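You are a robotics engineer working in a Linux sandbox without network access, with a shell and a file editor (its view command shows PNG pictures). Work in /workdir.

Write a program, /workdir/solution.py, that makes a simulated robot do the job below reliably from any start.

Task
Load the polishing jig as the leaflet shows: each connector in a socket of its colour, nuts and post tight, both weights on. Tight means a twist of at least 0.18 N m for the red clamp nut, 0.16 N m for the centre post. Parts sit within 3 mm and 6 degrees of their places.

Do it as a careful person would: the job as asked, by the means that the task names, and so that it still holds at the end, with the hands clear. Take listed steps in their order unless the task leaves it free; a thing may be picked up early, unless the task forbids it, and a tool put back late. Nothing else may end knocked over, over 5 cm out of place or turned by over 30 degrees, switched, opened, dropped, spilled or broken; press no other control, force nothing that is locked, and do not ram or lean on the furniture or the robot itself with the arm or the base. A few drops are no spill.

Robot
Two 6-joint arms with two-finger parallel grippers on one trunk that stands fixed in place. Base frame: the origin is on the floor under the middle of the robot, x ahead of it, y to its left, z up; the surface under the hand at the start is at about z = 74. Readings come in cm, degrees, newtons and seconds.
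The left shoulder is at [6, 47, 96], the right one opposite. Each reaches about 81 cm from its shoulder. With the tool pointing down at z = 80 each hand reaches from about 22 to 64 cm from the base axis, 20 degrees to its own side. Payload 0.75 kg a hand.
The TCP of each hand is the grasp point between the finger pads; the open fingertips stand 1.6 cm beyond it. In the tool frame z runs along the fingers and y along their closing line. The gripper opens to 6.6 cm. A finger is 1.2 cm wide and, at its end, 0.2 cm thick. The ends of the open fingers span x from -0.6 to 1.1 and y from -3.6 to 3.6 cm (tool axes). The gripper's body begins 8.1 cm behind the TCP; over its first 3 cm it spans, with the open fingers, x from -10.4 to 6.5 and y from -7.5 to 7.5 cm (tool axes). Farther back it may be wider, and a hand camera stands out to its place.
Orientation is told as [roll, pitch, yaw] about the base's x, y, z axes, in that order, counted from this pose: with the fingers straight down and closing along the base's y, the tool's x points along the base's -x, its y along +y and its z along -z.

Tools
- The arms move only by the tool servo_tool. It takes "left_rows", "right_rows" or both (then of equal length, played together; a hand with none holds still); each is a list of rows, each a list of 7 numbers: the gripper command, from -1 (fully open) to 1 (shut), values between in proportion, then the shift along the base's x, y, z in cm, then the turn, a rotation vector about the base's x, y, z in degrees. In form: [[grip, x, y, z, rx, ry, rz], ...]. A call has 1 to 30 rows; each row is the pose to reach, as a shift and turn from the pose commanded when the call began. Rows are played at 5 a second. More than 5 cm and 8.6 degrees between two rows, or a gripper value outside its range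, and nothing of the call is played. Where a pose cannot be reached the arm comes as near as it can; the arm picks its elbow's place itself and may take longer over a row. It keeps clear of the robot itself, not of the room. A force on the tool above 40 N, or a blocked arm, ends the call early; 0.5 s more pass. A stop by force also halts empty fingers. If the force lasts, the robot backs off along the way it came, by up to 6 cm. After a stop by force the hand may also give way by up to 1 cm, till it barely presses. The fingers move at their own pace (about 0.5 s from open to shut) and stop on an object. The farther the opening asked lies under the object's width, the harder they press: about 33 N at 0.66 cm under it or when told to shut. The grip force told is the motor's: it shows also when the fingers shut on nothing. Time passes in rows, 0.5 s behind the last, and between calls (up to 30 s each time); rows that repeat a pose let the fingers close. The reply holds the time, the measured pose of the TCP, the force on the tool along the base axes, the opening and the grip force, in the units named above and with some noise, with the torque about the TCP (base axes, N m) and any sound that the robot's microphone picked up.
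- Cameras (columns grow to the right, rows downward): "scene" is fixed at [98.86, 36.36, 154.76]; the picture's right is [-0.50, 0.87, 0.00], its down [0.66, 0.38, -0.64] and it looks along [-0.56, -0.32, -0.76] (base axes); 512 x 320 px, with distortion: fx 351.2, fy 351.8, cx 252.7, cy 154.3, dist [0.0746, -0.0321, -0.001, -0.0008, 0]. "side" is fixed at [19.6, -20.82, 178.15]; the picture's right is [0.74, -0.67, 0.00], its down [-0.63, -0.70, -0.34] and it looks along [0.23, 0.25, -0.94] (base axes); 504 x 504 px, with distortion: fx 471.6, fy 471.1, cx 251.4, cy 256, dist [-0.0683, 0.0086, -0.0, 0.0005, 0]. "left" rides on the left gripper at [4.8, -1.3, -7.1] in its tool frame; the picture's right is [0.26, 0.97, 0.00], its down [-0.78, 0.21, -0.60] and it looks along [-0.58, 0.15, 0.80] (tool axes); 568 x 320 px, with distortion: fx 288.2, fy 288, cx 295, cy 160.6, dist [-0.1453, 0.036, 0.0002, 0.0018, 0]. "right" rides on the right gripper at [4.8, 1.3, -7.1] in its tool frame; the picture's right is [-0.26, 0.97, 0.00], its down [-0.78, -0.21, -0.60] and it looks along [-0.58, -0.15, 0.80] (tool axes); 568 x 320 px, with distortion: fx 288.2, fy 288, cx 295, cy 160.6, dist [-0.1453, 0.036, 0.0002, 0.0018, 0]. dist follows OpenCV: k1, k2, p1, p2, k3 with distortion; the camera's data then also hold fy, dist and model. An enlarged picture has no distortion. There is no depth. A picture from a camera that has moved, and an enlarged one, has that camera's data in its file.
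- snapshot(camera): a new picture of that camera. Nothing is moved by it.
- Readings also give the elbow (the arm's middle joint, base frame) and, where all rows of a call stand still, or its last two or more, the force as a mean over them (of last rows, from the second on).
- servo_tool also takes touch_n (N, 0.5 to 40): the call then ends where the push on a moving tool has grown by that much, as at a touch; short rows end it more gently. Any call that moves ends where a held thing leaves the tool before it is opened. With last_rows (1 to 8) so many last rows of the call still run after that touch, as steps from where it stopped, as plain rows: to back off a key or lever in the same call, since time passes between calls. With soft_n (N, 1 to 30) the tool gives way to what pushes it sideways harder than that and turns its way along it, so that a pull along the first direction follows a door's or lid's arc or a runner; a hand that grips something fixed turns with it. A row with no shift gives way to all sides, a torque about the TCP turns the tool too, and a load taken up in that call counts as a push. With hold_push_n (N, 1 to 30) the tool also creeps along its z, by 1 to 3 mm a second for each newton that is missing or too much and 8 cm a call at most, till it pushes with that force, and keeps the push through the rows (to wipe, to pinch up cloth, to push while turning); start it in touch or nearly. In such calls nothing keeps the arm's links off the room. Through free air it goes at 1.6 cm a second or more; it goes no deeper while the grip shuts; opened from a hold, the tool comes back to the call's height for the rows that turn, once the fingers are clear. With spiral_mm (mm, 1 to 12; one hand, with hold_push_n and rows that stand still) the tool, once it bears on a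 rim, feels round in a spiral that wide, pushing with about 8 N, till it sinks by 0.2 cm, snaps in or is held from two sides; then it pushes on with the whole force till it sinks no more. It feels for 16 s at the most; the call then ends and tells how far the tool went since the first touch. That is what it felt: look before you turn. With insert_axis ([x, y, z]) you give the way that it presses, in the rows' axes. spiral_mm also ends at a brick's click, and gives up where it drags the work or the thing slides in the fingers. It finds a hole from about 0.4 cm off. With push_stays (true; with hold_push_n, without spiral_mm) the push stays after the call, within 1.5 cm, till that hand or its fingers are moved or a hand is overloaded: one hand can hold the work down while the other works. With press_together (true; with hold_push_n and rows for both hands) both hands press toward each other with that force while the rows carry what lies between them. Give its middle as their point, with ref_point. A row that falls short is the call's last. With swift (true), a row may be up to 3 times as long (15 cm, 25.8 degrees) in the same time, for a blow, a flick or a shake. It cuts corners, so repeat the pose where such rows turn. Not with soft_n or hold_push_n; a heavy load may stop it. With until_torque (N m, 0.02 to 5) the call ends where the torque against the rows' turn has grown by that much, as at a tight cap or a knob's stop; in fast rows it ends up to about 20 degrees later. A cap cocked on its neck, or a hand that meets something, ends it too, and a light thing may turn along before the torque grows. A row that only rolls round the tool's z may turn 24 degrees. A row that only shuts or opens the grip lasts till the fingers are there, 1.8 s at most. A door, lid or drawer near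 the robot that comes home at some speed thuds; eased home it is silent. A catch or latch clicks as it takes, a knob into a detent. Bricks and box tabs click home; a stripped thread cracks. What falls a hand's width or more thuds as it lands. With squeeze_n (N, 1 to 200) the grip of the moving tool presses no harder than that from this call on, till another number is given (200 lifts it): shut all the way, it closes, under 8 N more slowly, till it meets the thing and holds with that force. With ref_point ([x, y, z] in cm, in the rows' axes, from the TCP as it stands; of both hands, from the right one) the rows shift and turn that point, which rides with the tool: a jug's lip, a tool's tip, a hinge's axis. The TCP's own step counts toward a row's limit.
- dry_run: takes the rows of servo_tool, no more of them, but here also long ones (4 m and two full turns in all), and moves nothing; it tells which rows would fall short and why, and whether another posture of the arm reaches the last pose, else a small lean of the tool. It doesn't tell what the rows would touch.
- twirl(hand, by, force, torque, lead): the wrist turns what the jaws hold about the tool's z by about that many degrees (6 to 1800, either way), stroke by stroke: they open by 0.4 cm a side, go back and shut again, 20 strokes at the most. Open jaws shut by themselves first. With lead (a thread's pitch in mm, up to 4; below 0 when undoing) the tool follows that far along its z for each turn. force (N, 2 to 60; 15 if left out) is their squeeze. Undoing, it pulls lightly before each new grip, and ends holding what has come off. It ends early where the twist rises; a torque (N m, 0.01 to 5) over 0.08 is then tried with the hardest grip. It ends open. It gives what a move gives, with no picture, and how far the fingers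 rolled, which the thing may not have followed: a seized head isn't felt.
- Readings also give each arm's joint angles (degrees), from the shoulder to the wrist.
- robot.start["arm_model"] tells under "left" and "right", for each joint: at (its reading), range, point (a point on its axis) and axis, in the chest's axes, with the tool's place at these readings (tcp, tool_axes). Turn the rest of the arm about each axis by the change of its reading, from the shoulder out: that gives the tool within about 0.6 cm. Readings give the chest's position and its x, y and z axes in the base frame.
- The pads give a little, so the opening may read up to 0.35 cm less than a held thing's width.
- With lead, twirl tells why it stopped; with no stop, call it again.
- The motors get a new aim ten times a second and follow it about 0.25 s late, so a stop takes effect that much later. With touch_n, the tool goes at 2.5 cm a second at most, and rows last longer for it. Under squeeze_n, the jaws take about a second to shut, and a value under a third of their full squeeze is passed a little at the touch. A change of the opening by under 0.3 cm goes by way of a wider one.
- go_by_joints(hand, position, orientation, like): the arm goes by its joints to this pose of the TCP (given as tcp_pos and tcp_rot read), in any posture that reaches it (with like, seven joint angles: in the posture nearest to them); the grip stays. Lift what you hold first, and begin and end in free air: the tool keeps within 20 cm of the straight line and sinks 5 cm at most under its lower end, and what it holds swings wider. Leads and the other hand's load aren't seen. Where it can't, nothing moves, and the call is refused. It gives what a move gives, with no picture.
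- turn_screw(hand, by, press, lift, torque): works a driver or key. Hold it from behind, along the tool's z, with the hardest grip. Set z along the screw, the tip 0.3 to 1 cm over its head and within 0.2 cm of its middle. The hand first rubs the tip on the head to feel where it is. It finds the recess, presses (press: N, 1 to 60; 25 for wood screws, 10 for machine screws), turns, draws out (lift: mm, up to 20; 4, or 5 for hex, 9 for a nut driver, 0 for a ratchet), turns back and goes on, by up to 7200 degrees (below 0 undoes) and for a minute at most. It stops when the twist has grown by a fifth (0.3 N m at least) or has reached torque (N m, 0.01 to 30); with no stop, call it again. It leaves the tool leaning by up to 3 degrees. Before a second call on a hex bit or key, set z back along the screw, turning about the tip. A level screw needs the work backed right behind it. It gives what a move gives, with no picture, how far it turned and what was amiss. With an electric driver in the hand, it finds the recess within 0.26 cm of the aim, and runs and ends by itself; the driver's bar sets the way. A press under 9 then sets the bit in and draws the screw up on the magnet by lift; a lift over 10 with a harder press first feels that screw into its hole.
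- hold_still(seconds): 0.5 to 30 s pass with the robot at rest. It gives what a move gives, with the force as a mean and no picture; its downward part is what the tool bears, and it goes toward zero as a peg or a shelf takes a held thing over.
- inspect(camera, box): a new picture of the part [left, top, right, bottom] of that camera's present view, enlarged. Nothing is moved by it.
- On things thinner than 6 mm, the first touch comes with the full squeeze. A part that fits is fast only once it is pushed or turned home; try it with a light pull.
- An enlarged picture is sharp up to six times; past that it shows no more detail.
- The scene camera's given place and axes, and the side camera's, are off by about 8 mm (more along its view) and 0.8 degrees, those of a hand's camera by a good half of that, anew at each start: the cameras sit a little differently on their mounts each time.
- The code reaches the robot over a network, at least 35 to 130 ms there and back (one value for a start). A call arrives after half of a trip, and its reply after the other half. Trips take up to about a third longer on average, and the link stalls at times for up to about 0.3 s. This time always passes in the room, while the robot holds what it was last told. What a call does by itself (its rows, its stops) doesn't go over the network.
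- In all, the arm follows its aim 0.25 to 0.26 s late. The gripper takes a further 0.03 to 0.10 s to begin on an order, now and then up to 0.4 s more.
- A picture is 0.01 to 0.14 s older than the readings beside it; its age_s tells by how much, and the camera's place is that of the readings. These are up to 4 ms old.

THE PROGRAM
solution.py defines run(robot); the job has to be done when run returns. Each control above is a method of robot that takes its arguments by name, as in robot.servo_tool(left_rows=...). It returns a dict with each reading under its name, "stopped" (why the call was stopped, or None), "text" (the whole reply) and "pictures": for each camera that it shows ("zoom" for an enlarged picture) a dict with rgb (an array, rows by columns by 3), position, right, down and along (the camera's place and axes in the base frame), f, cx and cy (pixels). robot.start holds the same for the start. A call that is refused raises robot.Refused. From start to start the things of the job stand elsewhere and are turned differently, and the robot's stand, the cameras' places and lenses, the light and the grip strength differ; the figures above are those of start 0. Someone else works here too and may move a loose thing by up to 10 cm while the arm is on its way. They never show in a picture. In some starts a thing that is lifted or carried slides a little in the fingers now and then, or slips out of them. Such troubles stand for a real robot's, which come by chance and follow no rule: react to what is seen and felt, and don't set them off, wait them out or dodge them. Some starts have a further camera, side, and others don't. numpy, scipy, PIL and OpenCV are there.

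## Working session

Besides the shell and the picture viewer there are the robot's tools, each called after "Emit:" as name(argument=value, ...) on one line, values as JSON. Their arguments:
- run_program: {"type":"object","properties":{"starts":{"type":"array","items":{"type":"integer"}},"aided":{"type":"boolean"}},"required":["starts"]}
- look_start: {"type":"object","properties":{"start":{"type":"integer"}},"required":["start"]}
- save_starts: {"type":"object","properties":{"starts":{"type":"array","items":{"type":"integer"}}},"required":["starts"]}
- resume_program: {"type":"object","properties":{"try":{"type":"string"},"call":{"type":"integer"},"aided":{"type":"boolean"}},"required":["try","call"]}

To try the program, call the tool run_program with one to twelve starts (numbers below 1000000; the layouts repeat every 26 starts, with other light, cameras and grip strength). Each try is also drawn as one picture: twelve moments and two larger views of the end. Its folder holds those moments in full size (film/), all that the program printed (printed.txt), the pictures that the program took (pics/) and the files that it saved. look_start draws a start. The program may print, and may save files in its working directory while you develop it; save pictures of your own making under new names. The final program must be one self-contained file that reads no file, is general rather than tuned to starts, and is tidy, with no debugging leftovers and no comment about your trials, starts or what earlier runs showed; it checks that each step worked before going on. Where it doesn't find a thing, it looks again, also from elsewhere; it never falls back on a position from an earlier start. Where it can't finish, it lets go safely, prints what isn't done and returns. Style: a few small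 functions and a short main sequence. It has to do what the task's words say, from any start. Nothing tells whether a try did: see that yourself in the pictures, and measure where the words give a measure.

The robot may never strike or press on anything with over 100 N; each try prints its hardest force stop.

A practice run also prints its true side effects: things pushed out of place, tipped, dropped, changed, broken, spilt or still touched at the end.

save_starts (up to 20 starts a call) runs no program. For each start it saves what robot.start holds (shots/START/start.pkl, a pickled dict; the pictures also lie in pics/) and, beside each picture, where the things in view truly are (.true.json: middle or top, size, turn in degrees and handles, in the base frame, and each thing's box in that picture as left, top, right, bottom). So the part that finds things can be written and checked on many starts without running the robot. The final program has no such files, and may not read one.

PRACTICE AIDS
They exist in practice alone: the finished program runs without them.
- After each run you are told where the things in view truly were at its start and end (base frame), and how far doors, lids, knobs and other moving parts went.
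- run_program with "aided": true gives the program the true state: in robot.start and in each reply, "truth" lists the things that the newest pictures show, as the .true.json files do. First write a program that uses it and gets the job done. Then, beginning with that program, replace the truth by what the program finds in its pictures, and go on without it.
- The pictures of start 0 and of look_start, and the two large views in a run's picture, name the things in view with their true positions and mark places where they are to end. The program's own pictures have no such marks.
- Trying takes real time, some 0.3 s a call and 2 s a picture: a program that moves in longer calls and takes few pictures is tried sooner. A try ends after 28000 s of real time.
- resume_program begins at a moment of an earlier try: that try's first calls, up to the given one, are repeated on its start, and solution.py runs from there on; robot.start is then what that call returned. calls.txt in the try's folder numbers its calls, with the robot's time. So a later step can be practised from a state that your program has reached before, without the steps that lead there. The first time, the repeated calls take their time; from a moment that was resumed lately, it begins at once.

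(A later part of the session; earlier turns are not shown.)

```bash
cd /workdir; cat src/a_geo.py src/b_models.py src/c_vision.py
```

```text
"""Loads the polishing jig: connectors, clamp bars, nuts, centre post, ring weights.

Lengths are in cm, angles in degrees; poses are 4 x 4 matrices in the base frame.
"""
from contextlib import suppress
from functools import cache
from itertools import product

import cv2
import numpy as np
from scipy.spatial import ConvexHull, cKDTree
from scipy.spatial.transform import Rotation

TABLE = 74.0
UP = np.array([0.0, 0.0, 1.0])


# ---------------------------------------------------------------- poses

def pose(place=(0, 0, 0), turn=(0, 0, 0)):
    """The pose at a place, turned by a rotation vector."""
    T = np.eye(4)
    T[:3, :3] = cv2.Rodrigues(np.radians(np.asarray(turn, float)))[0]
    T[:3, 3] = place
    return T


def spin(axis, angle):
    """Turns about axis 0, 1 or 2, for one angle or an array of them."""
    a = np.radians(angle)
    i, j = (axis + 1) % 3, (axis + 2) % 3
    T = np.broadcast_to(np.eye(4), np.shape(a) + (4, 4)).copy()
    T[..., i, i] = T[..., j, j] = np.cos(a)
    T[..., j, i], T[..., i, j] = np.sin(a), -np.sin(a)
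    return T


def inv(T):
    return np.linalg.inv(T)


def norm(v):
    return np.linalg.norm(v, axis=-1)


def unit(v):
    return v / (norm(v)[..., None] + 1e-12)


def carry(T, points):
    """Points as one pose or an array of poses puts them."""
    points = np.asarray(points, float)
    return points @ np.swapaxes(T[..., :3, :3], -1, -2) + (T[..., None, :3, 3] if T.ndim > 2 else T[:3, 3])


def raised(T, height):
    return pose(UP * height) @ T


def nudge(T, step):
    """T shifted by step[:3] and turned about its own origin by step[3:], both along the base's axes."""
    out = pose(turn=step[3:]) @ T
    out[:3, 3] = T[:3, 3] + step[:3]
    return out


def gap(A, B):
    """The step that nudges B into A."""
    turn = Rotation.from_matrix(A[..., :3, :3] @ np.swapaxes(B[..., :3, :3], -1, -2)).as_rotvec(degrees=True)
    return np.concatenate([A[..., :3, 3] - B[..., :3, 3], turn], axis=-1)


def lever(arm):
    """Maps a small step about one point to the same step about a point that far from it."""
    M = np.eye(6)
    M[:3, 3:] = np.radians(np.cross(np.eye(3), arm).T)
    return M


def spread(*sigmas):
    return np.diag(np.square(np.array(sigmas, float)))


def heading_of(v):
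    return np.degrees(np.arctan2(v[1], v[0]))


def tilt_of(T):
    return np.degrees(np.arccos(np.clip(T[..., 2, 2], -1, 1)))


# ---------------------------------------------------------------- shapes

class Shape:
    """Convex solids with colours, and points along the edges that a camera can find."""

    def __init__(self, pitch=0.12):
        self.pitch = pitch
        self.planes, self.firsts, self.colours = np.zeros((0, 4)), [], np.zeros((0, 3))
        self.edges, self.rounds, self.skin = np.zeros((0, 7)), [], np.zeros((0, 3))

    def along(self, a, b, pitch):
        count = int(np.ceil(norm(b - a) / pitch))
        return a + np.outer((np.arange(count) + 0.5) / count, b - a)

    def outline(self, corners, drawn=False):
        """Edges through the corners; drawn ones lie flat on a face, as the rims of holes do."""
        corners = np.asarray(corners, float)
        for a, b in zip(corners, corners[1:]):
            points = self.along(a, b, self.pitch)
            self.edges = np.r_[self.edges, np.c_[points, np.tile(np.r_[unit(b - a), drawn], (len(points), 1))]]
        return self

    def circle(self, x, y, z, radius, drawn=False):
        a = np.linspace(0, 2 * np.pi, max(int(2 * np.pi * radius / self.pitch), 16), endpoint=False)
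        c, s, o = np.cos(a), np.sin(a), np.zeros(len(a))
        self.edges = np.r_[self.edges, np.c_[x + radius * c, y + radius * s, z + o, -s, c, o, o + drawn]]
        return self

    def solid(self, corners, colour, edged=True):
        corners = np.asarray(corners, float)
        hull = ConvexHull(corners)
        planes = hull.equations[np.unique(hull.equations.round(4) + 0.0, axis=0, return_index=True)[1]]
        self.firsts.append(len(self.planes))
        self.planes = np.r_[self.planes, planes]
        self.colours = np.r_[self.colours, np.tile(colour, (len(planes), 1))]
        for i, k in product(range(len(hull.simplices)), range(3)):
            j = hull.neighbors[i, k]
            bend = hull.equations[i, :3] @ hull.equations[j, :3]
            if i < j and bend < 0.99:
                a, b = corners[np.delete(hull.simplices[i], k)]
                self.skin = np.r_[self.skin, [a, b], self.along(a, b, max(0.4, 2 * self.pitch))]
                if edged:
                    self.outline([a, b])
        self.skin = np.unique(self.skin.round(2), axis=0)
        self.low, self.high = self.skin.min(axis=0), self.skin.max(axis=0)
        return self

    def box(self, size, z0, colour, at=np.eye(4), edged=True):
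        x, y, z = size
        return self.solid(carry(at, list(product((-x / 2, x / 2), (-y / 2, y / 2), (z0, z0 + z)))), colour, edged)

    def round(self, r0, z0, r1, z1, colour, x=0.0, y=0.0, rims=(True, True), sides=True):
        """A cylinder or cone that stands along z."""
        a = np.linspace(0, 2 * np.pi, 12 if max(r0, r1) < 0.7 else 20, endpoint=False)
        ends = ((r0, z0), (r1, z1))
        self.solid([(x + r * np.cos(t), y + r * np.sin(t), z) for r, z in ends for t in a], colour, False)
        for (r, z), rim in zip(ends, rims):
            if rim:
                self.circle(x, y, z, r)
        if sides:
            self.rounds.append((x, y, r0, z0, r1, z1))
        return self

    def contour(self, eye):
        """Edge points (place, direction, drawn) as seen from eye, with the flanks of round parts."""
        found = [self.edges]
        for x, y, r0, z0, r1, z1 in self.rounds:
            far = np.hypot(eye[0] - x, eye[1] - y)
            radius = r0 + (r1 - r0) * (eye[2] - z0) / (z1 - z0)
            if far > abs(radius) * 1.1:
                for side in (-1, 1):
                    t = np.arctan2(eye[1] - y, eye[0] - x) + side * np.arccos(radius / far)
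                    a, b = (np.array([x + r * np.cos(t), y + r * np.sin(t), z]) for r, z in ((r0, z0), (r1, z1)))
                    points = self.along(a, b, self.pitch)
                    found.append(np.c_[points, np.tile(np.r_[unit(b - a), 0], (len(points), 1))])
        return np.concatenate(found)

    def cast(self, eye, rays):
        """For each ray from eye: how far along it the shape is met (inf for never), and on which plane."""
        slope = (rays @ self.planes[:, :3].T).astype(np.float32)
        slope[slope == 0] = 1e-9
        t = -(self.planes @ np.r_[eye, 1]).astype(np.float32) / slope
        entering = np.where(slope < 0, t, -np.inf)
        enter = np.maximum.reduceat(entering, self.firsts, axis=1)
        leave = np.minimum.reduceat(np.where(slope > 0, t, np.inf), self.firsts, axis=1)
        depth = np.where((enter < leave) & (enter > 0), enter, np.inf).min(axis=1)
        return depth, (entering == depth[:, None]).argmax(axis=1)

    def clearance(self, points):
        """How far each point lies outside the shape, at least (negative inside)."""
        outside = np.maximum(self.low - points, points - self.high)
        outside = np.maximum(np.maximum(outside[..., 0], outside[..., 1]), outside[..., 2])
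        near = outside < 2
        beyond = points[near] @ self.planes[:, :3].T + self.planes[:, 3]
        outside[near] = np.maximum(np.maximum.reduceat(beyond, self.firsts, axis=1).min(axis=1), outside[near])
        return outside


class Thing:
    """A shape at a pose T. One that has a base moves with it."""

    def __init__(self, shape, T, kind=None, base=None):
        self.shape, self.kind, self.base, self.cleared = shape, kind, base, False
        self.T = T

    @property
    def T(self):
        return self.base.T @ self.local if self.base else self.local

    @T.setter
    def T(self, T):
        self.local = inv(self.base.T) @ T if self.base else T

    def rest_on(self, base):
        T, self.base = self.T, base
        self.T = T


# ---------------------------------------------------------------- the things of the job

GREEN, WHITE = np.array([0.23, 0.5, 0.39]), np.array([0.85, 0.85, 0.83])
BLACK, RED, GOLD = np.array([0.14, 0.14, 0.15]), np.array([0.85, 0.1, 0.1]), np.array([0.9, 0.75, 0.3])
MIRROR = np.full(3, np.nan)
PLASTIC = {"blue": np.array([0.15, 0.22, 0.8]), "beige": np.array([0.85, 0.73, 0.5]),
           "teal": np.array([0.1, 0.62, 0.62])}

PLATE_TOP = TABLE + 2.2
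STATIONS = {colour: spin(2, 120 * k) @ pose((3.8, 0, 0)) @ spin(2, 90) for k, colour in enumerate(PLASTIC)}
SOCKETS = [pose((x, 0, 0)) for x in (-1.9, 1.9)]
HOLDERS = [pose((x, y, 0.6)) for x, y in product((-3.6, 0, 3.6), (-2, 2))]


def rectangle(x, y, z):
    return np.array([(-x, -y, z), (x, -y, z), (x, y, z), (-x, y, z), (-x, -y, z)]) * [0.5, 0.5, 1]


def jig_shape():
    """The plate in its nest; the origin is the middle of its top, with the blue station along x."""
    rim = [carry(spin(2, a), (6.4, 0, 0)) for a in range(30, 391, 60)]
    shape = Shape(0.15).solid([p - UP * z for p in rim[:6] for z in (0, 1.2)], WHITE, False).outline(rim)
    shape.box((15, 15, 1), -2.2, BLACK, edged=False).box((2.4, 19.6, 0.7), -2.2, BLACK, edged=False)
    for colour, station in STATIONS.items():
        for socket in SOCKETS:
            shape.box((1.57, 1.41, 1.1), 0, PLASTIC[colour], station @ socket)
            shape.outline(carry(station @ socket, rectangle(1.19, 1.03, 1.1)), drawn=True)
        x, y = station[:2, 3]
        shape.round(0.28, 0, 0.28, 3.78, MIRROR, x, y, (False, False)).circle(x, y, 3.87, 0.2, drawn=True)
    return shape.round(0.39, 0, 0.39, 0.5, MIRROR, rims=(False, False))


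def rack_shape():
    shape = Shape(0.15).box((12.3, 8.9, 0.6), 0, WHITE)
    for holder in HOLDERS:
        shape.box((1.62, 1.45, 0.8), 0, WHITE * 0.9, holder)
    return shape


def connector_shape(colour):
    shape = Shape(0.07).box((0.917, 0.755, 1.27), 0, colour).box((0.981, 0.811, 1.186), 1.27, colour)
    shape.round(0.265, 2.456, 0.265, 3.27, MIRROR, rims=(False, False))
    shape.round(0.265, 3.27, 0.154, 4.59, MIRROR, rims=(False, False))
    return shape.round(0.154, 4.59, 0.154, 4.6, WHITE, rims=(False, True), sides=False)


def bar_shape():
    shape = Shape(0.1).box((5.6, 1.8, 0.8), 0, BLACK)
    for (x, radius), z in product(((-1.9, 0.345), (0, 0.375), (1.9, 0.345)), (0, 0.8)):
        shape.circle(x, 0, z, radius, drawn=True)
    return shape


def nut_shape():
    shape = Shape(0.09).round(0.79, 0.02, 0.79, 0.22, RED).round(0.54, 0.22, 0.54, 1.87, RED, rims=(False, False))
    return shape.round(1.28, 1.87, 1.28, 2.8, RED).round(1.28, 2.8, 1.2, 2.9, RED, rims=(False, True), sides=False)


def post_shape():
    shape = Shape(0.12).round(0.89, 0, 0.89, 1.07, MIRROR).round(0.89, 1.07, 0.8, 1.22, MIRROR, rims=(False, True))
    shape.round(0.8, 1.22, 0.8, 6.66, MIRROR, rims=(False, False)).round(1.49, 6.66, 1.49, 7.58, MIRROR)
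    shape.round(1.49, 7.58, 1.38, 7.68, WHITE, rims=(False, True), sides=False)
    shape.round(0.48, 7.68, 0.48, 11.25, MIRROR, rims=(False, False))
    return shape.round(0.48, 11.25, 0.28, 11.6, MIRROR, rims=(False, True), sides=False)


def weight_shape():
    shape = Shape(0.14).round(2.39, 0.06, 2.39, 1.32, MIRROR, rims=(True, False))
    shape.round(2.39, 1.32, 2.33, 1.4, GOLD, rims=(False, True), sides=False)
    return shape.circle(0, 0, 1.4, 0.61, drawn=True).circle(0, 0, 0, 0.61, drawn=True)


def board_shape(length, width, pins):
    shape = Shape(0.2).box((length, width, 0.6), 0, WHITE)
    for x, radius, top in pins:
        shape.round(radius, 0.6, radius, top, WHITE, x, rims=(False, False), sides=False)
    return shape


def leaflet_shape():
    """The sheet and its prop; the origin is the middle of its lower edge."""
    face = [(15, -21, 26.6), (0, -21, 0), (0, 21, 0), (15, 21, 26.6)]
    return Shape(0.4).solid(face + [(19, y, z) for _, y, z in face], WHITE, False).outline(face)


STAND = Thing(Shape(0.5).box((30, 130, 10), 0, BLACK), pose((5, 0, TABLE)), "stand")
SHAPES = {"jig": jig_shape(), "leaflet": leaflet_shape(), "rack": rack_shape(),
          "nut rest": board_shape(16.4, 4.8, [(x, 0.25, 1.3) for x in (-5.8, 0, 5.8)]),
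          "post rest": board_shape(5, 5, [(0, 0.35, 1.6)]),
          "bar": bar_shape(), "nut": nut_shape(), "post": post_shape(), "weight": weight_shape(),
          **{name: connector_shape(colour) for name, colour in PLASTIC.items()}}


# ---------------------------------------------------------------- the gripper, in its tool frame

OPEN = 6.6
TIP = np.array([0.34, 0, 1.55])


@cache
def jaws(opening):
    """Both fingers at an opening, which is best rounded to a tenth of a millimetre."""
    tip = np.array([(x, y, TIP[2]) for x in (-0.17, 0.85) for y in (0, 0.16)])
    root = np.array([(-2.35, 0.605, -5.65), (-2.35, 3.0, -5.65), (1.97, 0.437, -3.65), (1.97, 2.27, -3.65)])
    slide = np.array([(x, y, z) for y in (0.5, 2.7)
                      for x, z in ((-2.4, -7.5), (-2.4, -5.6), (2, -3.65), (3.05, -4.8), (3.05, -5.8), (2, -7.5))])
    shape = Shape(0.08)
    for side in (-1, 1):
        ends, starts, carriage = ((part + (0, opening / 2, 0)) * (1, side, 1) for part in (tip, root, slide))
        shape.solid(np.r_[ends, starts], BLACK, False).solid(carriage, BLACK, False).outline(ends[[0, 2, 3, 1]])
        for k in (0, 2, 3):
            shape.outline([ends[k], ends[k] + (starts[k] - ends[k]) * 3.5 / (ends[k, 2] - starts[k, 2])])
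    return shape


def palm_shape(side):
    """Rail, wrist and both cameras."""
    shape = Shape(0.3).box((4.4, 15, 3.2), -10.6, BLACK, edged=False).box((6.5, 7, 13), -23, BLACK, edged=False)
    shape.box((5, 4.6, 4.4), -13.8, BLACK, pose((-7.9, 0, 0)), False)
    return shape.box((4.6, 2.2, 2.2), -8.8, BLACK, pose((4.3, 1.4 * side, 0)), False)


# ---------------------------------------------------------------- pictures

SHADE = 0.5


class View:
    """An undistorted picture with the pose of its camera (x right, y down, z along)."""

    def __init__(self, picture, T=None):
        self.rgb = picture["rgb"].astype(np.float32) / 255
        self.f, self.centre = picture["f"], np.array([picture["cx"], picture["cy"]])
        self.size = np.array(self.rgb.shape[1::-1])
        self.T = camera_pose(picture) if T is None else T
        self.blurs = {}

    def project(self, points):
        local = carry(inv(self.T), points)
        return self.centre + self.f * local[..., :2] / np.maximum(local[..., 2:], 0.1)

    def rays(self, pixels):
        flat = (np.asarray(pixels, float) - self.centre) / self.f
        return np.concatenate([flat, np.ones_like(flat[..., :1])], axis=-1) @ self.T[:3, :3].T

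    def on_level(self, pixels, z):
        rays = self.rays(pixels)
        return self.T[:3, 3] + rays * ((z - self.T[2, 3]) / np.minimum(rays[..., 2:], -1e-3))

    def holds(self, pixels, margin=3):
        return ((pixels > margin) & (pixels < self.size - 1 - margin)).all(axis=-1)

    def colours(self, pixels, blur):
        """Colours at a two-dimensional array of pixels."""
        if blur not in self.blurs:
            self.blurs[blur] = cv2.GaussianBlur(self.rgb, (0, 0), blur)
        return cv2.remap(self.blurs[blur], pixels.astype(np.float32), None, cv2.INTER_LINEAR,
                         borderMode=cv2.BORDER_REPLICATE)


def camera_pose(picture):
    T = pose(picture["position"])
    T[:3, :3] = Rotation.from_matrix(np.c_[picture["right"], picture["down"], picture["along"]]).as_matrix()
    return T


def render(view, things, pixels):
    """Depth, expected colour and index of the thing (-1 for the table) at these pixels."""
    rays, eye = view.rays(pixels), view.T[:3, 3]
    depth, colour, which = np.full(len(rays), np.inf), np.tile(GREEN, (len(rays), 1)), np.full(len(rays), -1)
    for index, thing in enumerate(things):
        shape, T = thing.shape, thing.T
        middle, radius = carry(T, (shape.low + shape.high) / 2), norm(shape.high - shape.low) / 2
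        near = np.flatnonzero(norm(np.cross(unit(rays), middle - eye)) < radius)
        if len(near):
            far, plane = shape.cast(carry(inv(T), eye), rays[near] @ T[:3, :3])
            front = far < depth[near]
            near, plane = near[front], plane[front]
            light = 0.55 + 0.45 * np.clip(shape.planes[plane, :3] @ T[2, :3], -0.4, 1)
            depth[near], colour[near], which[near] = far[front], shape.colours[plane] * light[:, None], index
    return depth, colour, which


class Edges:
    """The edge points of a shape at T that a view should show, and the step in colour expected across each."""

    def __init__(self, view, shape, T, others, most=500):
        found = shape.contour(carry(inv(T), view.T[:3, 3]))
        world = carry(T, found[:, :3])
        pixels = view.project(world)
        tangent = view.project(world + 0.01 * found[:, 3:6] @ T[:3, :3].T) - pixels
        depth = carry(inv(view.T), world)[:, 2]
        keep = np.flatnonzero(view.holds(pixels) & (depth > 2) & (norm(tangent) * depth / view.f > 0.002))
        if len(keep) > 3 * most:
            keep = keep[np.linspace(0, len(keep) - 1, 3 * most).astype(int)]
        bodies = [Thing(shape, T), *others]
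        keep = keep[render(view, bodies, pixels[keep])[0] > depth[keep] - 0.08]
        normal = unit(tangent[keep]) @ [[0, 1], [-1, 0]]
        reach = np.maximum(1.5, 0.05 * view.f / depth[keep])[:, None]
        sides = [render(view, bodies, pixels[keep] + side * reach * normal) for side in (-1, 1)]
        step = sides[1][1] - sides[0][1]
        drawn = found[keep, 6] > 0
        good = (drawn | ~(norm(step) < 0.04)) & np.all([(s[2] < 1) | (s[0] > depth[keep]) for s in sides], axis=0)
        self.blind = (drawn | np.isnan(step[:, 0]))[good]
        before, after = (np.nan_to_num(side[1][good]) for side in sides)
        self.steps = np.stack([unit(after - before), 0.85 * unit(after - SHADE * before),
                               0.85 * unit(SHADE * after - before)], axis=-1).astype(np.float32)
        self.outward = ((sides[0][2] == 0) * 1.0 - (sides[1][2] == 0))[good]
        self.view, self.ray = view, T[:3, 3] - view.T[:3, 3]
        self.pixels, self.normal = pixels[keep[good]], normal[good]
        self.moves = self.jacobian(world[keep[good]], T[:3, 3])

    def jacobian(self, points, origin):
        """How far each point moves in the picture (right, down) for a small step of the pose."""
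        local, axes = carry(inv(self.view.T), points), self.view.T[:3, :3].T
        by_shift = (axes[:2] - (local[:, :2] / local[:, 2:])[:, :, None] * axes[2]) * (self.view.f / local[:, 2:, None])
        return np.concatenate([by_shift, np.radians(np.cross((points - origin)[:, None], by_shift))], axis=2)

    def match(self, steps, some=slice(None)):
        """How well steps in colour (point, sample, channel) agree with the expected ones."""
        size = np.sqrt(np.einsum("psc,psc->ps", steps, steps)) + 1e-6
        along = np.maximum((steps @ self.steps[some]).max(axis=-1), 0)
        return np.where(self.blind[some, None], 0.7 * size, along * along / size)

    def seek(self, reach):
        """Find, so many pixels along each point's normal at most, the likeliest edge: its offset and strength."""
        stride = max(reach / 10, 0.5)
        offsets = np.arange(-12, 13) * stride
        line = self.pixels[:, None] + offsets[:, None] * self.normal[:, None]
        aside = 1.2 * (self.normal @ [[0, 1], [-1, 0]])[:, None]
        colours = sum(self.view.colours(line + k * aside, max(0.7, round(stride * 0.7, 1))) for k in (-1, 0, 1)) / 3
        score = self.match(colours[:, 4:] - colours[:, :-4])
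        peak = (score[:, 1:-1] >= score[:, :-2]) & (score[:, 1:-1] >= score[:, 2:])
        best = (peak * np.sqrt(score[:, 1:-1]) * np.exp(-0.7 * (offsets[3:-3] / reach) ** 2)).argmax(axis=1)
        a, b, c = (score[np.arange(len(score)), best + k] for k in range(3))
        shift = np.clip(0.5 * (a - c) / np.minimum(a - 2 * b + c, -1e-6), -0.5, 0.5)
        self.reach, self.offset, self.strength = reach, offsets[best + 3] + shift * stride, b * peak.any(axis=1)
        self.slopes = np.einsum("pi,pik->pk", self.normal, self.moves)

    def vote(self, step, width):
        """The normal equations of the edges that agree with a step, allowing that blur swells or shrinks an outline."""
        trust = np.clip(self.strength / 0.08 - 0.2, 0, 1) * min(1, 60 / len(self.offset)) / (0.15 + self.reach / 8) ** 2
        weight = trust / (1 + ((self.offset - self.slopes @ step) / (width * max(self.reach, 2.5))) ** 2) ** 2
        columns = np.c_[self.slopes, self.offset, self.outward]
        sums = columns.T * weight @ columns
        sums -= np.outer(sums[7], sums[7]) / (sums[7, 7] + 4)
        return sums[:6, :6], sums[:6, 6]

    def found(self, step):
        """Which points lie on an edge after a step."""
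        close = max(1.2, 0.03 * self.view.f / norm(self.ray))
        return (np.abs(self.offset - self.slopes @ step) < close) & (self.strength > 0.025)


class Fit:
    """A shape's pose T as some views show it, the doubt that is left, and the share of its edges found (score)."""

    def __init__(self, views, shape, guess, doubt, others=(), start=None, reaches=(12, 8, 5, 3, 2)):
        self.T, self.score, self.count = guess if start is None else start, 0.0, 0
        prior = inv(doubt + 1e-8 * np.eye(6))
        for reach in reaches:
            seen = [Edges(view, shape, self.T, others) for view in views]
            seen = [edges for edges in seen if len(edges.pixels) >= 12]
            if not seen:
                self.score = 0.0
                return
            scales = np.array([edges.view.f / norm(edges.ray) for edges in seen])
            for edges, scale in zip(seen, scales / scales.max()):
                edges.seek(max(2, reach * scale))
            step, pull = np.zeros(6), prior @ gap(guess, self.T)
            for width in (1, 0.7, 0.5, 0.35, 0.3, 0.3):
                info, push = map(sum, zip(*(edges.vote(step, width) for edges in seen)))
                step = np.linalg.solve(info + prior, push + pull)
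            found = np.concatenate([edges.found(step) for edges in seen])
            self.T, self.doubt, self.count, self.score = nudge(self.T, step), inv(info + prior), len(found), found.mean()


def search(view, shape, guess, doubt, others=(), keep=3):
    """Poses within the doubt about a guess at which the picture looks most like the shape."""
    edges = Edges(view, shape, guess, others, 200)
    if len(edges.pixels) < 12:
        return []
    some = np.linspace(0, len(edges.pixels) - 1, 110).astype(int)
    root = np.linalg.cholesky(doubt + 1e-8 * np.eye(6))
    pixels, moves, normal = edges.pixels[some], edges.moves[some] @ root, edges.normal[some, None]
    _, sizes, axes = np.linalg.svd(moves.reshape(-1, 6) / np.sqrt(len(some)), full_matrices=False)
    rng = np.random.default_rng(0)
    tries = np.r_[np.zeros((1, 6)), rng.normal(size=(2500, 6))]
    for width in np.clip(sizes[0] / 4, 2, min(12, max(2, np.ptp(pixels, axis=0).min() / 6))) * np.array([1, .7, .5]):
        at = pixels[:, None] + (moves @ tries.T).transpose(0, 2, 1)
        sides = [view.colours(at + k * max(width, 1.5) * normal, round(max(width * 0.6, 0.7), 1)) for k in (-1, 1)]
        score = np.sqrt(np.minimum(edges.match(sides[1] - sides[0], some), 0.4)).mean(axis=0)
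        best = tries[np.argsort(0.002 * (tries ** 2).sum(axis=1) - score)[:40]]
        scatter = rng.normal(size=(1200, 6)) * np.minimum(0.7 * width / (sizes + 1e-6), 0.6)
        tries = np.r_[best, np.repeat(best, 30, axis=0) + scatter @ axes]
    chosen = []
    for one in best:
        if all(norm((one - other) @ axes.T * sizes) > 6 for other in chosen):
            chosen.append(one)
    return [nudge(guess, root @ one) for one in chosen[:keep]]


def find(views, shape, guess, doubt, others=(), enough=0.85, loose=None):
    """The best fit of a shape within the doubt about a guess; with more doubt (loose) if that fits far better."""
    best = Fit(views, shape, guess, doubt, others)
    for view in views:
        for start in search(view, shape, guess, doubt, others) if best.score < enough else ():
            fit = Fit(views, shape, guess, doubt, others, start, (8, 5, 3, 2))
            if fit.score * np.sqrt(fit.count) > best.score * np.sqrt(best.count):
                best = fit
    if loose is not None and best.score < 0.78:
        wide = find(views, shape, guess, doubt + loose, others)
        if wide.score > best.score + 0.1:
            return wide
    return best
```

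```bash
cd /workdir; cat src/d_arm.py src/e_eye.py src/f_plan.py
```

```text
# ---------------------------------------------------------------- the arms

class Trouble(Exception):
    """A step did not work."""


DOWN = np.diag([-1.0, 1, -1, 1])
RANGES = np.array([(-120, 120), (-50, 69.3), (14, 160), (-150, 150), (13, 115), (-168, 168)])
SETS = np.array(list(product((0, 1), repeat=6)))
JITTER = np.array([0.07, 0.17, 0.17, 0.03, 0.03, 0.03])
LEARNING = np.array([0.2, 0.5, 0.3, 0.05, 0.1, 0.05])


class Linkage:
    """An arm's geometry. Its errors are six joint offsets, two link lengths, the tool's pose and the foot's."""

    SIGMAS = np.array([1.0, 1.0, 1.0, 2, 2, 2, 0.2, 0.2, 0.12, 0.12, 0.2, 0.3, 0.7, 0.3, 4, 4, 0.4, 0.5, 0.5, 4])

    def __init__(self, side, errors=np.zeros(20)):
        self.errors, self.offsets = errors, errors[:6]
        self.signs = np.array([side, 1, 1, side, 1, side])
        self.upper, self.fore = np.array([5.955, 0, 30 + errors[6]]), 30 + errors[7]
        self.hand = pose((0, 0, 19.97)) @ pose(errors[8:11], errors[11:14])
        self.foot = pose(errors[14:17] + (6, -47 * side, 96), errors[17:])

    def frames(self, joints):
        """The forearm's frame at the wrist, and the tool's."""
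        q = np.moveaxis((joints + self.offsets) * self.signs, -1, 0)
        elbow = self.foot @ spin(2, q[0]) @ spin(1, q[1]) @ pose(self.upper) @ spin(1, q[2])
        wrist = elbow @ pose((0, 0, self.fore)) @ spin(2, q[3])
        return wrist, wrist @ spin(1, q[4]) @ spin(2, q[5]) @ self.hand

    def tool(self, joints):
        return self.frames(joints)[1]

    def joints(self, tool):
        """Joint angles for tool poses; a pose out of reach gives an elbow angle outside its range."""
        T = inv(self.foot) @ tool @ inv(self.hand)
        x, y, z = np.moveaxis(T[..., :3, 3], -1, 0)
        upper, crank = norm(self.upper), np.arctan2(self.upper[0], self.upper[2])
        bend = np.arccos(np.clip((x * x + y * y + z * z - upper ** 2 - self.fore ** 2) / (2 * upper * self.fore), -1, 1))
        rise = np.arctan2(np.hypot(x, y), z) - np.arctan2(self.fore * np.sin(bend), upper + self.fore * np.cos(bend))
        waist, shoulder, elbow = np.degrees([np.arctan2(y, x), rise - crank, bend + crank])
        M = spin(1, -shoulder - elbow) @ spin(2, -waist) @ T
        wrist = np.degrees([np.arctan2(M[..., 1, 2], M[..., 0, 2]), np.arccos(np.clip(M[..., 2, 2], -1, 1)),
                            np.arctan2(M[..., 2, 1], -M[..., 2, 0])])
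        return np.stack([waist, shoulder, elbow, *wrist], axis=-1) * self.signs - self.offsets

    def room(self, tool):
        """How many degrees the joint nearest to a limit has left at these poses."""
        q = self.joints(tool)
        return np.minimum(q - RANGES[:, 0], RANGES[:, 1] - q).min(axis=-1)


class Arm:
    """One arm: what it is told (aim), what it reads (joints), and where its tool truly is."""

    def __init__(self, robot, name):
        self.robot, self.name, self.side = robot, name, 1 if name == "right" else -1
        self.told, self.true = Linkage(self.side), Linkage(self.side)
        self.palm = palm_shape(self.side)
        self.lags = np.array([[-0.13, -1.95, -0.9, -0.1, -0.27, -0.15], [0.15, -0.25, -0.1, 0.1, -0.03, 0.15]])
        self.heading, self.grip = np.zeros(6, int), -1.0
        self.read(robot.start)
        self.aim = self.joints

    def read(self, reply):
        T = pose(reply[self.name + "_tcp_pos"])
        T[:3, :3] = Rotation.from_euler("xyz", reply[self.name + "_tcp_rot"], degrees=True).as_matrix()
        self.joints, self.opening = self.told.joints(T @ DOWN), reply[self.name + "_opening"]
        self.reply = reply

    def order(self, control, **arguments):
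        try:
            self.read(getattr(self.robot, control)(**arguments))
        except self.robot.Refused as refusal:
            raise Trouble(f"a move was refused ({refusal})") from None

    @property
    def tool(self):
        return self.true.tool(self.joints)

    def swing(self, joints):
        """Go by the joints, through free air; afterwards the aim is known for sure."""
        T = self.told.tool(joints)
        angles = Rotation.from_matrix((T @ DOWN)[:3, :3]).as_euler("xyz", degrees=True)
        self.order("go_by_joints", hand=self.name, position=T[:3, 3].tolist(), orientation=angles.tolist(),
                   like=np.insert(joints, 2, 0).tolist())
        self.aim = joints

    def play(self, aims):
        """Send joint aims as rows, with more rows between any two that lie too far apart."""
        rows = []
        for a, b in zip([self.aim, *aims], aims):
            step = gap(self.told.tool(b), self.told.tool(a))
            count = int(max(norm(step[:3]) / 4.2, norm(step[3:]) / 7.5, np.abs(b - a).max() / 12)) + 1
            rows += list(np.linspace(a, b, count + 1)[1:])
        while rows:
            steps = gap(self.told.tool(np.array(rows[:30])), self.told.tool(self.aim))
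            count = np.append(norm(steps[:, 3:]) > 75, True).argmax()
            self.order("servo_tool", **{self.name + "_rows": np.insert(steps[:count], 0, self.grip, axis=1).tolist()})
            self.aim, rows = rows[count - 1], rows[count:]
            if self.reply["stopped"]:
                self.aim = self.joints + self.lags.mean(axis=0)
                raise Trouble("the arm was " + self.reply["stopped"])

    def lag(self, joints, heading):
        """How far the aim must lead each joint to keep it moving down (0) or up (1) its range."""
        lag = self.lags[heading, range(6)]
        lag[1] -= 0.022 * np.clip(joints[1], 0, 45) * (heading[1] == 0)
        return lag

    def follow(self, path):
        """Move through joint angles, one row each, with the aim leading by what friction holds back."""
        aims, last = [], self.joints
        for joints in path:
            moving = np.abs(joints - last) > 0.1
            self.heading = np.where(moving, joints > last, self.heading)
            last = np.where(moving, joints, last)
            aims.append(np.minimum(joints + self.lag(joints, self.heading), RANGES[:, 1] + 0.6))
        self.play(aims)

    def trim(self, goal, point, slack, pressing=False):
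        """One small move toward a tool pose, by only those joints whose jitter is worth it. Tells if any was."""
        here = self.tool @ point
        moves = gap(self.true.tool(self.joints + 0.01 * np.eye(6)) @ point, here).T / 0.01 / slack[:, None]
        miss = gap(goal @ point, here) / slack
        sets = SETS[SETS[:, 1] >= pressing]
        A = moves * sets[:, None]
        steps = np.linalg.solve(A.transpose(0, 2, 1) @ A + 0.05 * np.eye(6), (miss @ A)[..., None])
        best = (norm((A @ steps)[..., 0] - miss) ** 2 + sets @ (norm(moves.T) * JITTER) ** 2).argmin()
        used, target = sets[best] > 0, self.joints + steps[best, :, 0]
        if not used.any():
            return False
        self.heading = np.where(used, target > self.joints, self.heading)
        lead, back = self.lag(target, self.heading), self.lag(target, 1 - self.heading)
        aim = np.minimum(target + np.where(used, lead, (lead + back) / 2), RANGES[:, 1] + 0.6)
        self.play([aim + (self.aim - aim) * k for k in ((0.3, 0.08, 0) if np.abs(aim - self.aim).max() > 0.8 else (0,))])
        if not pressing:
            self.lags[self.heading, range(6)] += LEARNING * used * np.clip(target - self.joints, -0.4, 0.4)
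        return True

    def drift(self):
        """How the tool moves for each degree of the shoulder."""
        return gap(self.true.tool(self.joints + 0.1 * np.eye(6)[1]), self.tool)[:3] / 0.1

    def tap(self, depth):
        """Sink by the shoulder alone, which leaves the other joints stuck, so deep or till something is met."""
        top, least, self.heading[1] = self.tool[2, 3], 0.55, 1
        step = np.eye(6)[1] * 0.15 / -self.drift()[2]
        start = np.where(step > 0, self.joints + self.lag(self.joints, self.heading), self.aim)
        for k in range(1, 14):
            self.play([start + k * step])
            sunk = top - self.tool[2, 3]
            behind = 0.15 * k - sunk
            least = min(least, behind) if sunk > 0.06 else least
            if sunk > depth or behind > least + 0.22:
                return


# ---------------------------------------------------------------- looking

class Camera:
    """Takes enlarged pictures of whatever lies around given points."""

    def __init__(self, robot, name):
        self.robot, self.name = robot, name
        first = robot.start["pictures"][name]
        self.lens = np.array([[first["f"], 0, first["cx"]], [0, first.get("fy", first["f"]), first["cy"]], [0, 0, 1]])
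        self.dist, self.size = np.array(first.get("dist", np.zeros(5)), float), np.array(first["rgb"].shape[1::-1])
        self.T = camera_pose(first)

    def pixels(self, points, T):
        local = carry(inv(T), points)
        flat = np.clip(local[:, :2] / np.maximum(local[:, 2:], 0.5), -1.3, 1.3)
        return cv2.projectPoints(np.insert(flat, 2, 1, axis=1), np.zeros(3), np.zeros(3), self.lens, self.dist)[0][:, 0]

    def shows(self, points, T):
        """The share of the points that a picture from the camera pose T would hold."""
        pixels = self.pixels(points, T)
        return ((pixels > 8) & (pixels < self.size - 8)).all(axis=1).mean()

    def take(self, T, points=None, margin=0.0):
        """A picture of the points, with a margin in cm, or of everything."""
        low, high = np.zeros(2), self.size
        if points is not None:
            pixels = self.pixels(points, T)
            border = margin * self.lens[0, 0] / norm(points.mean(axis=0) - T[:3, 3])
            low = np.clip(pixels.min(axis=0) - border, 0, self.size - 40)
            high = np.clip(pixels.max(axis=0) + border, low + 40, self.size)
        return self.robot.inspect(camera=self.name, box=[int(n) for n in (*low, *high)])["pictures"]["zoom"]


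class Onlooker(Camera):
    """The fixed scene camera. It takes its bearings from the jig in each picture."""

    def __init__(self, robot):
        super().__init__(robot, "scene")
        self.doubt = spread(1.5, 1.5, 0.7, 0.8, 0.8, 2.5)

    def view(self, points, margin=0.0):
        return View(self.take(self.T, points, margin), self.T)

    def body(self):
        return []

    def unsure(self, T):
        return spread(0.3, 0.3, 0.3, 0.5, 0.5, 0.5)

    def views(self, jig, points, things):
        """A new picture of the jig and some points, in a list that is empty if the jig was not made out."""
        view = self.view(np.r_[points, carry(jig.T, jig.shape.edges[:, :3])], 0.3 + 2 * self.doubt[0, 0] ** 0.5)
        fit = find([view], jig.shape, jig.T, self.doubt, [thing for thing in things if thing is not jig], 0.8)
        if fit.score < 0.6 or fit.count < 100:
            return []
        view.T = self.T = jig.T @ inv(fit.T) @ self.T
        self.doubt = spread(0.15, 0.15, 0.1, 0.2, 0.2, 0.6)
        return [view]


class Hand(Arm):
    """An arm with its camera, which teaches it its own errors."""

    def __init__(self, robot, name, onlooker):
        super().__init__(robot, name)
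        self.camera, self.onlooker = Camera(robot, name), onlooker
        self.mount = self.told_mount = inv(self.tool) @ self.camera.T
        self.mounts, self.lessons = [self.told_mount], []
        self.doubt = spread(*Linkage.SIGMAS)
        self.held, self.hold, self.width = None, np.eye(4), 0.0

    def view(self, points=None, margin=0.0):
        """A new picture. The camera's given pose tells the joints of that moment."""
        picture = self.camera.take(self.tool @ self.mount, points, margin)
        self.camera.T = camera_pose(picture)
        self.mounts.append(inv(self.told.tool(self.joints)) @ self.camera.T)
        self.told_mount = nudge(self.told_mount, np.median(gap(np.array(self.mounts), self.told_mount), axis=0))
        self.joints = self.told.joints(self.camera.T @ inv(self.told_mount))
        return View(picture, self.tool @ self.mount)

    def body(self):
        """The fingers, their load and the palm, as things that may hide or hit others."""
        load = [Thing(self.held.shape, self.tool @ self.hold)] if self.held else []
        return [Thing(jaws(round(self.opening, 2)), self.tool), *load, Thing(self.palm, self.tool)]

    def find_mount(self):
        """Where the camera truly sits, from how it sees the open fingers. Tells whether they were found."""
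        shape, tool = jaws(round(self.opening, 2)), self.tool
        view = self.view(carry(tool, shape.edges[:, :3]), 1.5)
        swing = lever(tool[:3, 3] - view.T[:3, 3])
        fit = find([view], shape, self.tool, swing @ spread(0.5, 0.5, 0.6, 0.5, 0.5, 0.5) @ swing.T, enough=1)
        if fit.score > 0.92:
            self.mount = inv(fit.T) @ view.T
        return fit.score > 0.92

    def unsure(self, T):
        """The doubt that the linkage's errors leave about a thing that is seen at T."""
        moved = np.array([Linkage(self.side, self.true.errors + e).tool(self.joints) for e in 0.01 * np.eye(20)])
        slopes = lever(T[:3, 3] - self.tool[:3, 3]) @ gap(moved, self.tool).T / 0.01
        return 2 * slopes @ self.doubt @ slopes.T + spread(0.06, 0.06, 0.06, 0.15, 0.15, 0.15)

    def sight(self, thing, doubt, things, loose=None, views=()):
        """Fit a thing, whose pose has that doubt, to a new picture and any further views."""
        view = self.view(carry(thing.T, thing.shape.edges[:, :3]), 0.7 + 2.5 * np.sqrt(doubt.diagonal()[:3].max()))
        others = [other for other in self.body() + things if other not in (thing, self.held)]
        return find([view, *views], thing.shape, thing.T, doubt, others, loose=loose)

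    def spot(self, thing, doubt, things, loose=None):
        """Correct a thing's pose from a new picture. Tells whether it was there."""
        fit = self.sight(thing, doubt, things, loose)
        if fit.score > 0.55:
            thing.T = fit.T
        return fit.score > 0.55

    def learn(self, fit, jig):
        """Keep this look at the jig as a lesson."""
        trust = inv(fit.doubt + spread(0.02, 0.02, 0.02, 0.05, 0.05, 0.05))
        self.lessons.append((self.camera.T, inv(self.tool) @ fit.T, trust))
        self.refit(jig)

    def refit(self, jig):
        """Fit the linkage's errors to all lessons."""
        cameras, seen, trust = map(np.array, zip(*self.lessons))
        joints, errors = self.told.joints(cameras @ inv(self.told_mount)), self.true.errors
        prior = inv(spread(*Linkage.SIGMAS))
        for turn in range(5):
            misses = np.array([gap(Linkage(self.side, errors + e).tool(joints) @ seen, jig.T)
                               for e in 0.01 * np.eye(21, 20)])
            slopes, miss = (misses[:20] - misses[20]) / 0.01, misses[20]
            weights = trust / (1 + (turn > 1) * np.einsum("ni,nij,nj->n", miss, trust, miss) / 25)[:, None, None]
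            pull = np.einsum("kni,nij->knj", slopes, weights).reshape(20, -1)
            self.doubt = inv(pull @ slopes.reshape(20, -1).T + prior)
            errors = errors - self.doubt @ (pull @ miss.ravel() + prior @ errors)
        self.true = Linkage(self.side, errors)

    def holds(self):
        """Whether the fingers stand as far apart as the load is wide."""
        return abs(self.opening - self.width + 0.12) < 0.2

    def take(self, part):
        """Count a part as the load, which the shut fingers have centred between them."""
        if not self.holds():
            raise Trouble("the fingers missed it")
        part.rest_on(None)
        self.held, self.hold = part, inv(self.tool) @ part.T
        self.hold[1, 3] -= carry(self.hold, GRIPS[part.kind].point)[1]

    def slip(self, *sigmas):
        """The doubt about the load's pose if it may have slid along and turned about the fingertips' axes so far."""
        axes = lever(self.tool[:3, :3] @ (self.hold[:3, 3] - TIP)) @ np.kron(np.eye(2), self.tool[:3, :3])
        return axes @ spread(*sigmas) @ axes.T

    def feel(self, things, jig=None):
        """Correct how the load sits in the fingers from a picture of it, and over the jig from the onlooker's too."""
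        part = self.held
        if not self.holds():
            raise Trouble("it slipped out")
        points = carry(self.tool @ self.hold, part.shape.edges[:, :3])
        views = [self.view(points, 0.8)]
        part.T, others = self.tool @ self.hold, self.body()[::2] + things
        views += self.onlooker.views(jig, points, others) if jig else []
        others.remove(part)
        fit = find(views, part.shape, part.T, self.slip(0.06, 0.04, 0.06, 1.5, 1.5, 1.5), others, 0.7,
                   self.slip(0.3, 0.1, 0.3, 3, 8, 4))
        if fit.score > 0.5:
            part.T, self.hold = fit.T, inv(self.tool) @ fit.T


# ---------------------------------------------------------------- choosing grasps

AZIMUTHS, SLANTS = np.arange(0, 360, 15), np.arange(-180, 180, 5)
BACK = pose((0, 0, -7))
DETOUR = 5


class Grips:
    """The ways to hold a kind of part: from any azimuth about its axis, at any slant to it.

    Where the jaws meet a flat side askew, they turn the part square as they shut.
    """

    def __init__(self, height, depth, widths, alike, lying, skews=0):
        self.point, self.lying = UP * height, lying
        self.poses = spin(2, AZIMUTHS)[:, None] @ pose(self.point) @ spin(1, -SLANTS) @ DOWN @ pose(TIP * (-1, 0, 0))
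        self.poses = self.poses @ pose(-UP * depth)
        self.widths, self.skews = np.resize(widths, len(AZIMUTHS)), np.resize(skews, len(AZIMUTHS))
        self.spans, self.square = self.widths + 0.05 * np.abs(self.skews), (AZIMUTHS - self.skews) % 360 // 15
        self.turns = np.arange(0, 360, alike)


GRIPS = {"bar": Grips(0.45, 1.2, [1.8, 1.8, 1.8, 0, 0, 0, 5.6, 0, 0, 0, 1.8, 1.8], 180, 90,
                      [0, 15, 30, 0, 0, 0, 0, 0, 0, 0, -30, -15]),
         "nut": Grips(2.55, 0.8, 2.56, 15, 75), "post": Grips(7.3, 0.8, 2.96, 15, 85),
         "weight": Grips(0.7, 0.9, 4.78, 15, 90), **{colour: Grips(3.3, 1.15, 0.53, 180, 90) for colour in PLASTIC}}


def gape(width):
    """The opening with which the fingers go round a part."""
    return round(min(width + 1.3, OPEN), 2)


def clearance(shape, poses, things):
    """How far a shape stays from the things at each of these poses."""
    least, skin, back = np.full(len(poses), 9.0), carry(poses, shape.skin), inv(poses)
    low, high = skin.min(axis=(0, 1)) - 2, skin.max(axis=(0, 1)) + 2
    for thing in things:
        points = carry(thing.T, thing.shape.skin)
        if (points.min(axis=0) < high).all() and (points.max(axis=0) > low).all():
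            least = np.minimum(least, thing.shape.clearance(carry(inv(thing.T), skin)).min(axis=1))
            points = points[((points > low) & (points < high)).all(axis=1)]
            least = np.minimum(least, shape.clearance(carry(back, points)).min(axis=1, initial=9))
    return least


def height_of(shape, poses):
    """How high a shape's lowest point lies above the table."""
    return (poses[..., 2, :3] @ shape.skin.T).min(axis=-1) + poses[..., 2, 3] - TABLE


def tools_for(part, T):
    """The tool's pose for every grasp on a part at T, with the fingertips kept off what it rests on."""
    tools = T @ GRIPS[part.kind].poses
    tips = carry(tools, TIP + [(-0.51, 0, 0), (0.51, 0, 0)])[..., 2].min(axis=-1) - TABLE
    tools[..., 2, 3] += np.clip(height_of(part.shape, T) + 0.17 - tips, 0, 0.9)
    return tools


def elbow_room(hand, tools, span, others):
    """How free the fingers and the palm are at these tool poses and on the way there, in the fingers' measure."""
    free = np.full(len(tools), 9.0)
    for shape, back in ((jaws(gape(span)), 0), (hand.palm, 0), (jaws(round(span, 2)), 0), (jaws(gape(span)), 2),
                        (hand.palm, 6)):
        able = free > 0.05
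        if able.any():
            poses = tools[able] @ pose(-UP * back)
            least = clearance(shape, poses, others)
            if shape is hand.palm:
                least = (np.minimum(least, height_of(shape, poses)) - 0.4) / 3
            free[able] = np.minimum(free[able], least) * (height_of(shape, poses) > 0.05)
    return free


def grasp_costs(hand, part, T, others):
    """How awkward each grasp on a part at T is for a hand: infinite where it cannot be done."""
    grips, tools = GRIPS[part.kind], tools_for(part, T)
    costs = np.full(tools.shape[:2], np.inf)
    for span in np.unique(grips.spans[grips.spans > 0]):
        able = (tools[..., 2, 2] < -0.2) & (np.abs(tools[..., 2, 1]) < 0.2) & (grips.spans == span)[:, None]
        able[able] = hand.true.room(tools[able]) > 1
        if able.any():
            some = tools[able]
            room = np.min([hand.true.room(poses) for poses in (some, raised(some, 4), some @ BACK)], axis=0)
            free, elbow = elbow_room(hand, some, span, others), hand.true.joints(some)[:, 2]
            cost = 3 * np.exp(-room / 7) + 2 * np.exp((30 - elbow) / 12) + 5 * np.exp(-free / 0.17) + 3 * some[:, 2, 2]
            costs[able] = np.where((room > 0.5) & (free > 0.05), cost + 3 + (span > 5), np.inf)
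    return costs + (np.abs(SLANTS - 50) > 45) + np.abs(grips.skews)[:, None] / 15


def placings(hands, part, T, others, turns):
    """The poses of a part at T, turned about its axis, with the costs [pose, hand, azimuth, slant] of holding it."""
    costs = np.array([grasp_costs(hand, part, T, others) for hand in hands], np.float32)
    return T @ spin(2, turns), np.array([np.roll(costs, -turn // 15, axis=1) for turn in turns])


def free_spots(part, others, count):
    """Places on the table that both hands reach well, with more room about them for a taller part."""
    spots = np.array(list(product(np.arange(29, 52, 1.5), np.arange(-30, 30, 1.5), [TABLE])))
    taken = cKDTree(np.concatenate([carry(thing.T, thing.shape.skin)[:, :2] for thing in others if thing is not STAND]))
    room = np.minimum(taken.query(spots[:, :2])[0], max(7, part.shape.high[2]))
    room[np.any([t.shape.clearance(carry(inv(t.T), spots + 0.3 * UP)) < 0 for t in others], axis=0)] = 0
    chosen = []
    for k in np.argsort(0.4 * np.abs(spots[:, 1]) + 0.6 * np.abs(spots[:, 0] - 36) - 2.5 * room):
        if room[k] > 3 and len(chosen) < count and all(norm(spots[k] - other) > 7 for other in chosen):
            chosen.append(spots[k])
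    return chosen


def resting(part, spot, heading, tilt):
    """The pose of a part that touches the table at that tilt, with its grip over the spot."""
    T = pose(spot) @ spin(2, heading) @ spin(1, tilt) @ pose(-GRIPS[part.kind].point)
    return raised(T, -height_of(part.shape, T))


def stopovers(hands, part, others):
    """Poses in which to set a part down on the table, the costs of doing so, and those of taking it up again."""
    lying, tilt = GRIPS[part.kind].lying, tilt_of(part.T)
    ways = [(spot, 0, 0, 0) for spot in free_spots(part, others, 5)]
    if tilt > 45 and part.kind not in ("bar", "weight"):
        ways += [(spot, heading, lying + 28 * (tilt > 120), lying)
                 for spot, *_ in ways[:3] for heading in range(0, 360, 30)]
    found = []
    for spot, heading, let_go, rest in ways:
        poses, put = placings(hands, part, resting(part, spot, heading, let_go), others, AZIMUTHS)
        take = put if rest == let_go else placings(hands, part, resting(part, spot, heading, rest), others, AZIMUTHS)[1]
        found.append((poses, put[:, :, GRIPS[part.kind].square], take))
    return [np.concatenate(column) for column in zip(*found)]


def plan(hands, part, seat, things, stops=(0, 3)):
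    """The cost of a part's way to its seat with so few to so many stopovers, and its next leg: hand, grasp and end."""
    grips, others = GRIPS[part.kind], [thing for thing in things if thing is not part]
    picks = placings(hands, part, part.T, others, np.zeros(1, int))[1][0]
    ends, last = placings(hands, part, seat.T, others, grips.turns)
    costs = last = np.max([np.roll(last, k, axis=2) for k in range(4 if seat.threaded else 1)], axis=0)[:, :, grips.square]
    if stops[1]:
        poses, put, take = stopovers(hands, part, others)
        ends = np.r_[ends, poses]
        for _ in range(stops[1]):
            onward = (take + costs.min(axis=0)).min(axis=(1, 2, 3), keepdims=True)
            costs = np.r_[last, put + onward + DETOUR]
    total = picks + costs
    total[:len(last) * stops[0]] = np.inf
    end, hand, azimuth, slant = np.unravel_index(total.argmin(), total.shape)
    return total.min(), hands[hand], (azimuth, slant), ends[end]


def hardship(hands, part, things):
    """The cost of the best grasp on a part, up to a limit."""
    others = [thing for thing in things if thing is not part]
    return min(20, *(grasp_costs(hand, part, part.T, others).min() for hand in hands))


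def in_the_way(hands, part, seats, things):
    """Whether a part will be hard to reach when its turn comes, or makes another part or a seat so."""
    turn = max(k for k, seat in enumerate(seats) if seat.kind == part.kind)
    others = [thing for thing in things if thing is not part]
    near = [thing for thing in others + seats[:turn] if thing.kind in GRIPS
            and norm(gap(thing.T, part.T)[:2]) < 5 + 1.3 * part.shape.high[2]]
    return hardship(hands, part, others + seats[:turn]) > max(hardship(hands, part, others) + 2, 5) or any(
        hardship(hands, thing, things) > hardship(hands, thing, others) + 3 for thing in near)


def nearest_stopover(hand, things):
    """A pose in which a hand can leave its load on the table."""
    part, others = hand.held, [thing for thing in things if thing is not hand.held]
    part.T = hand.tool @ hand.hold
    poses, put, _ = stopovers([hand], part, others)
    misfit = norm(gap(GRIPS[part.kind].poses.reshape(-1, 4, 4), inv(hand.hold)))
    return poses[put.reshape(len(poses), -1)[:, misfit.argmin()].argmin()]
```

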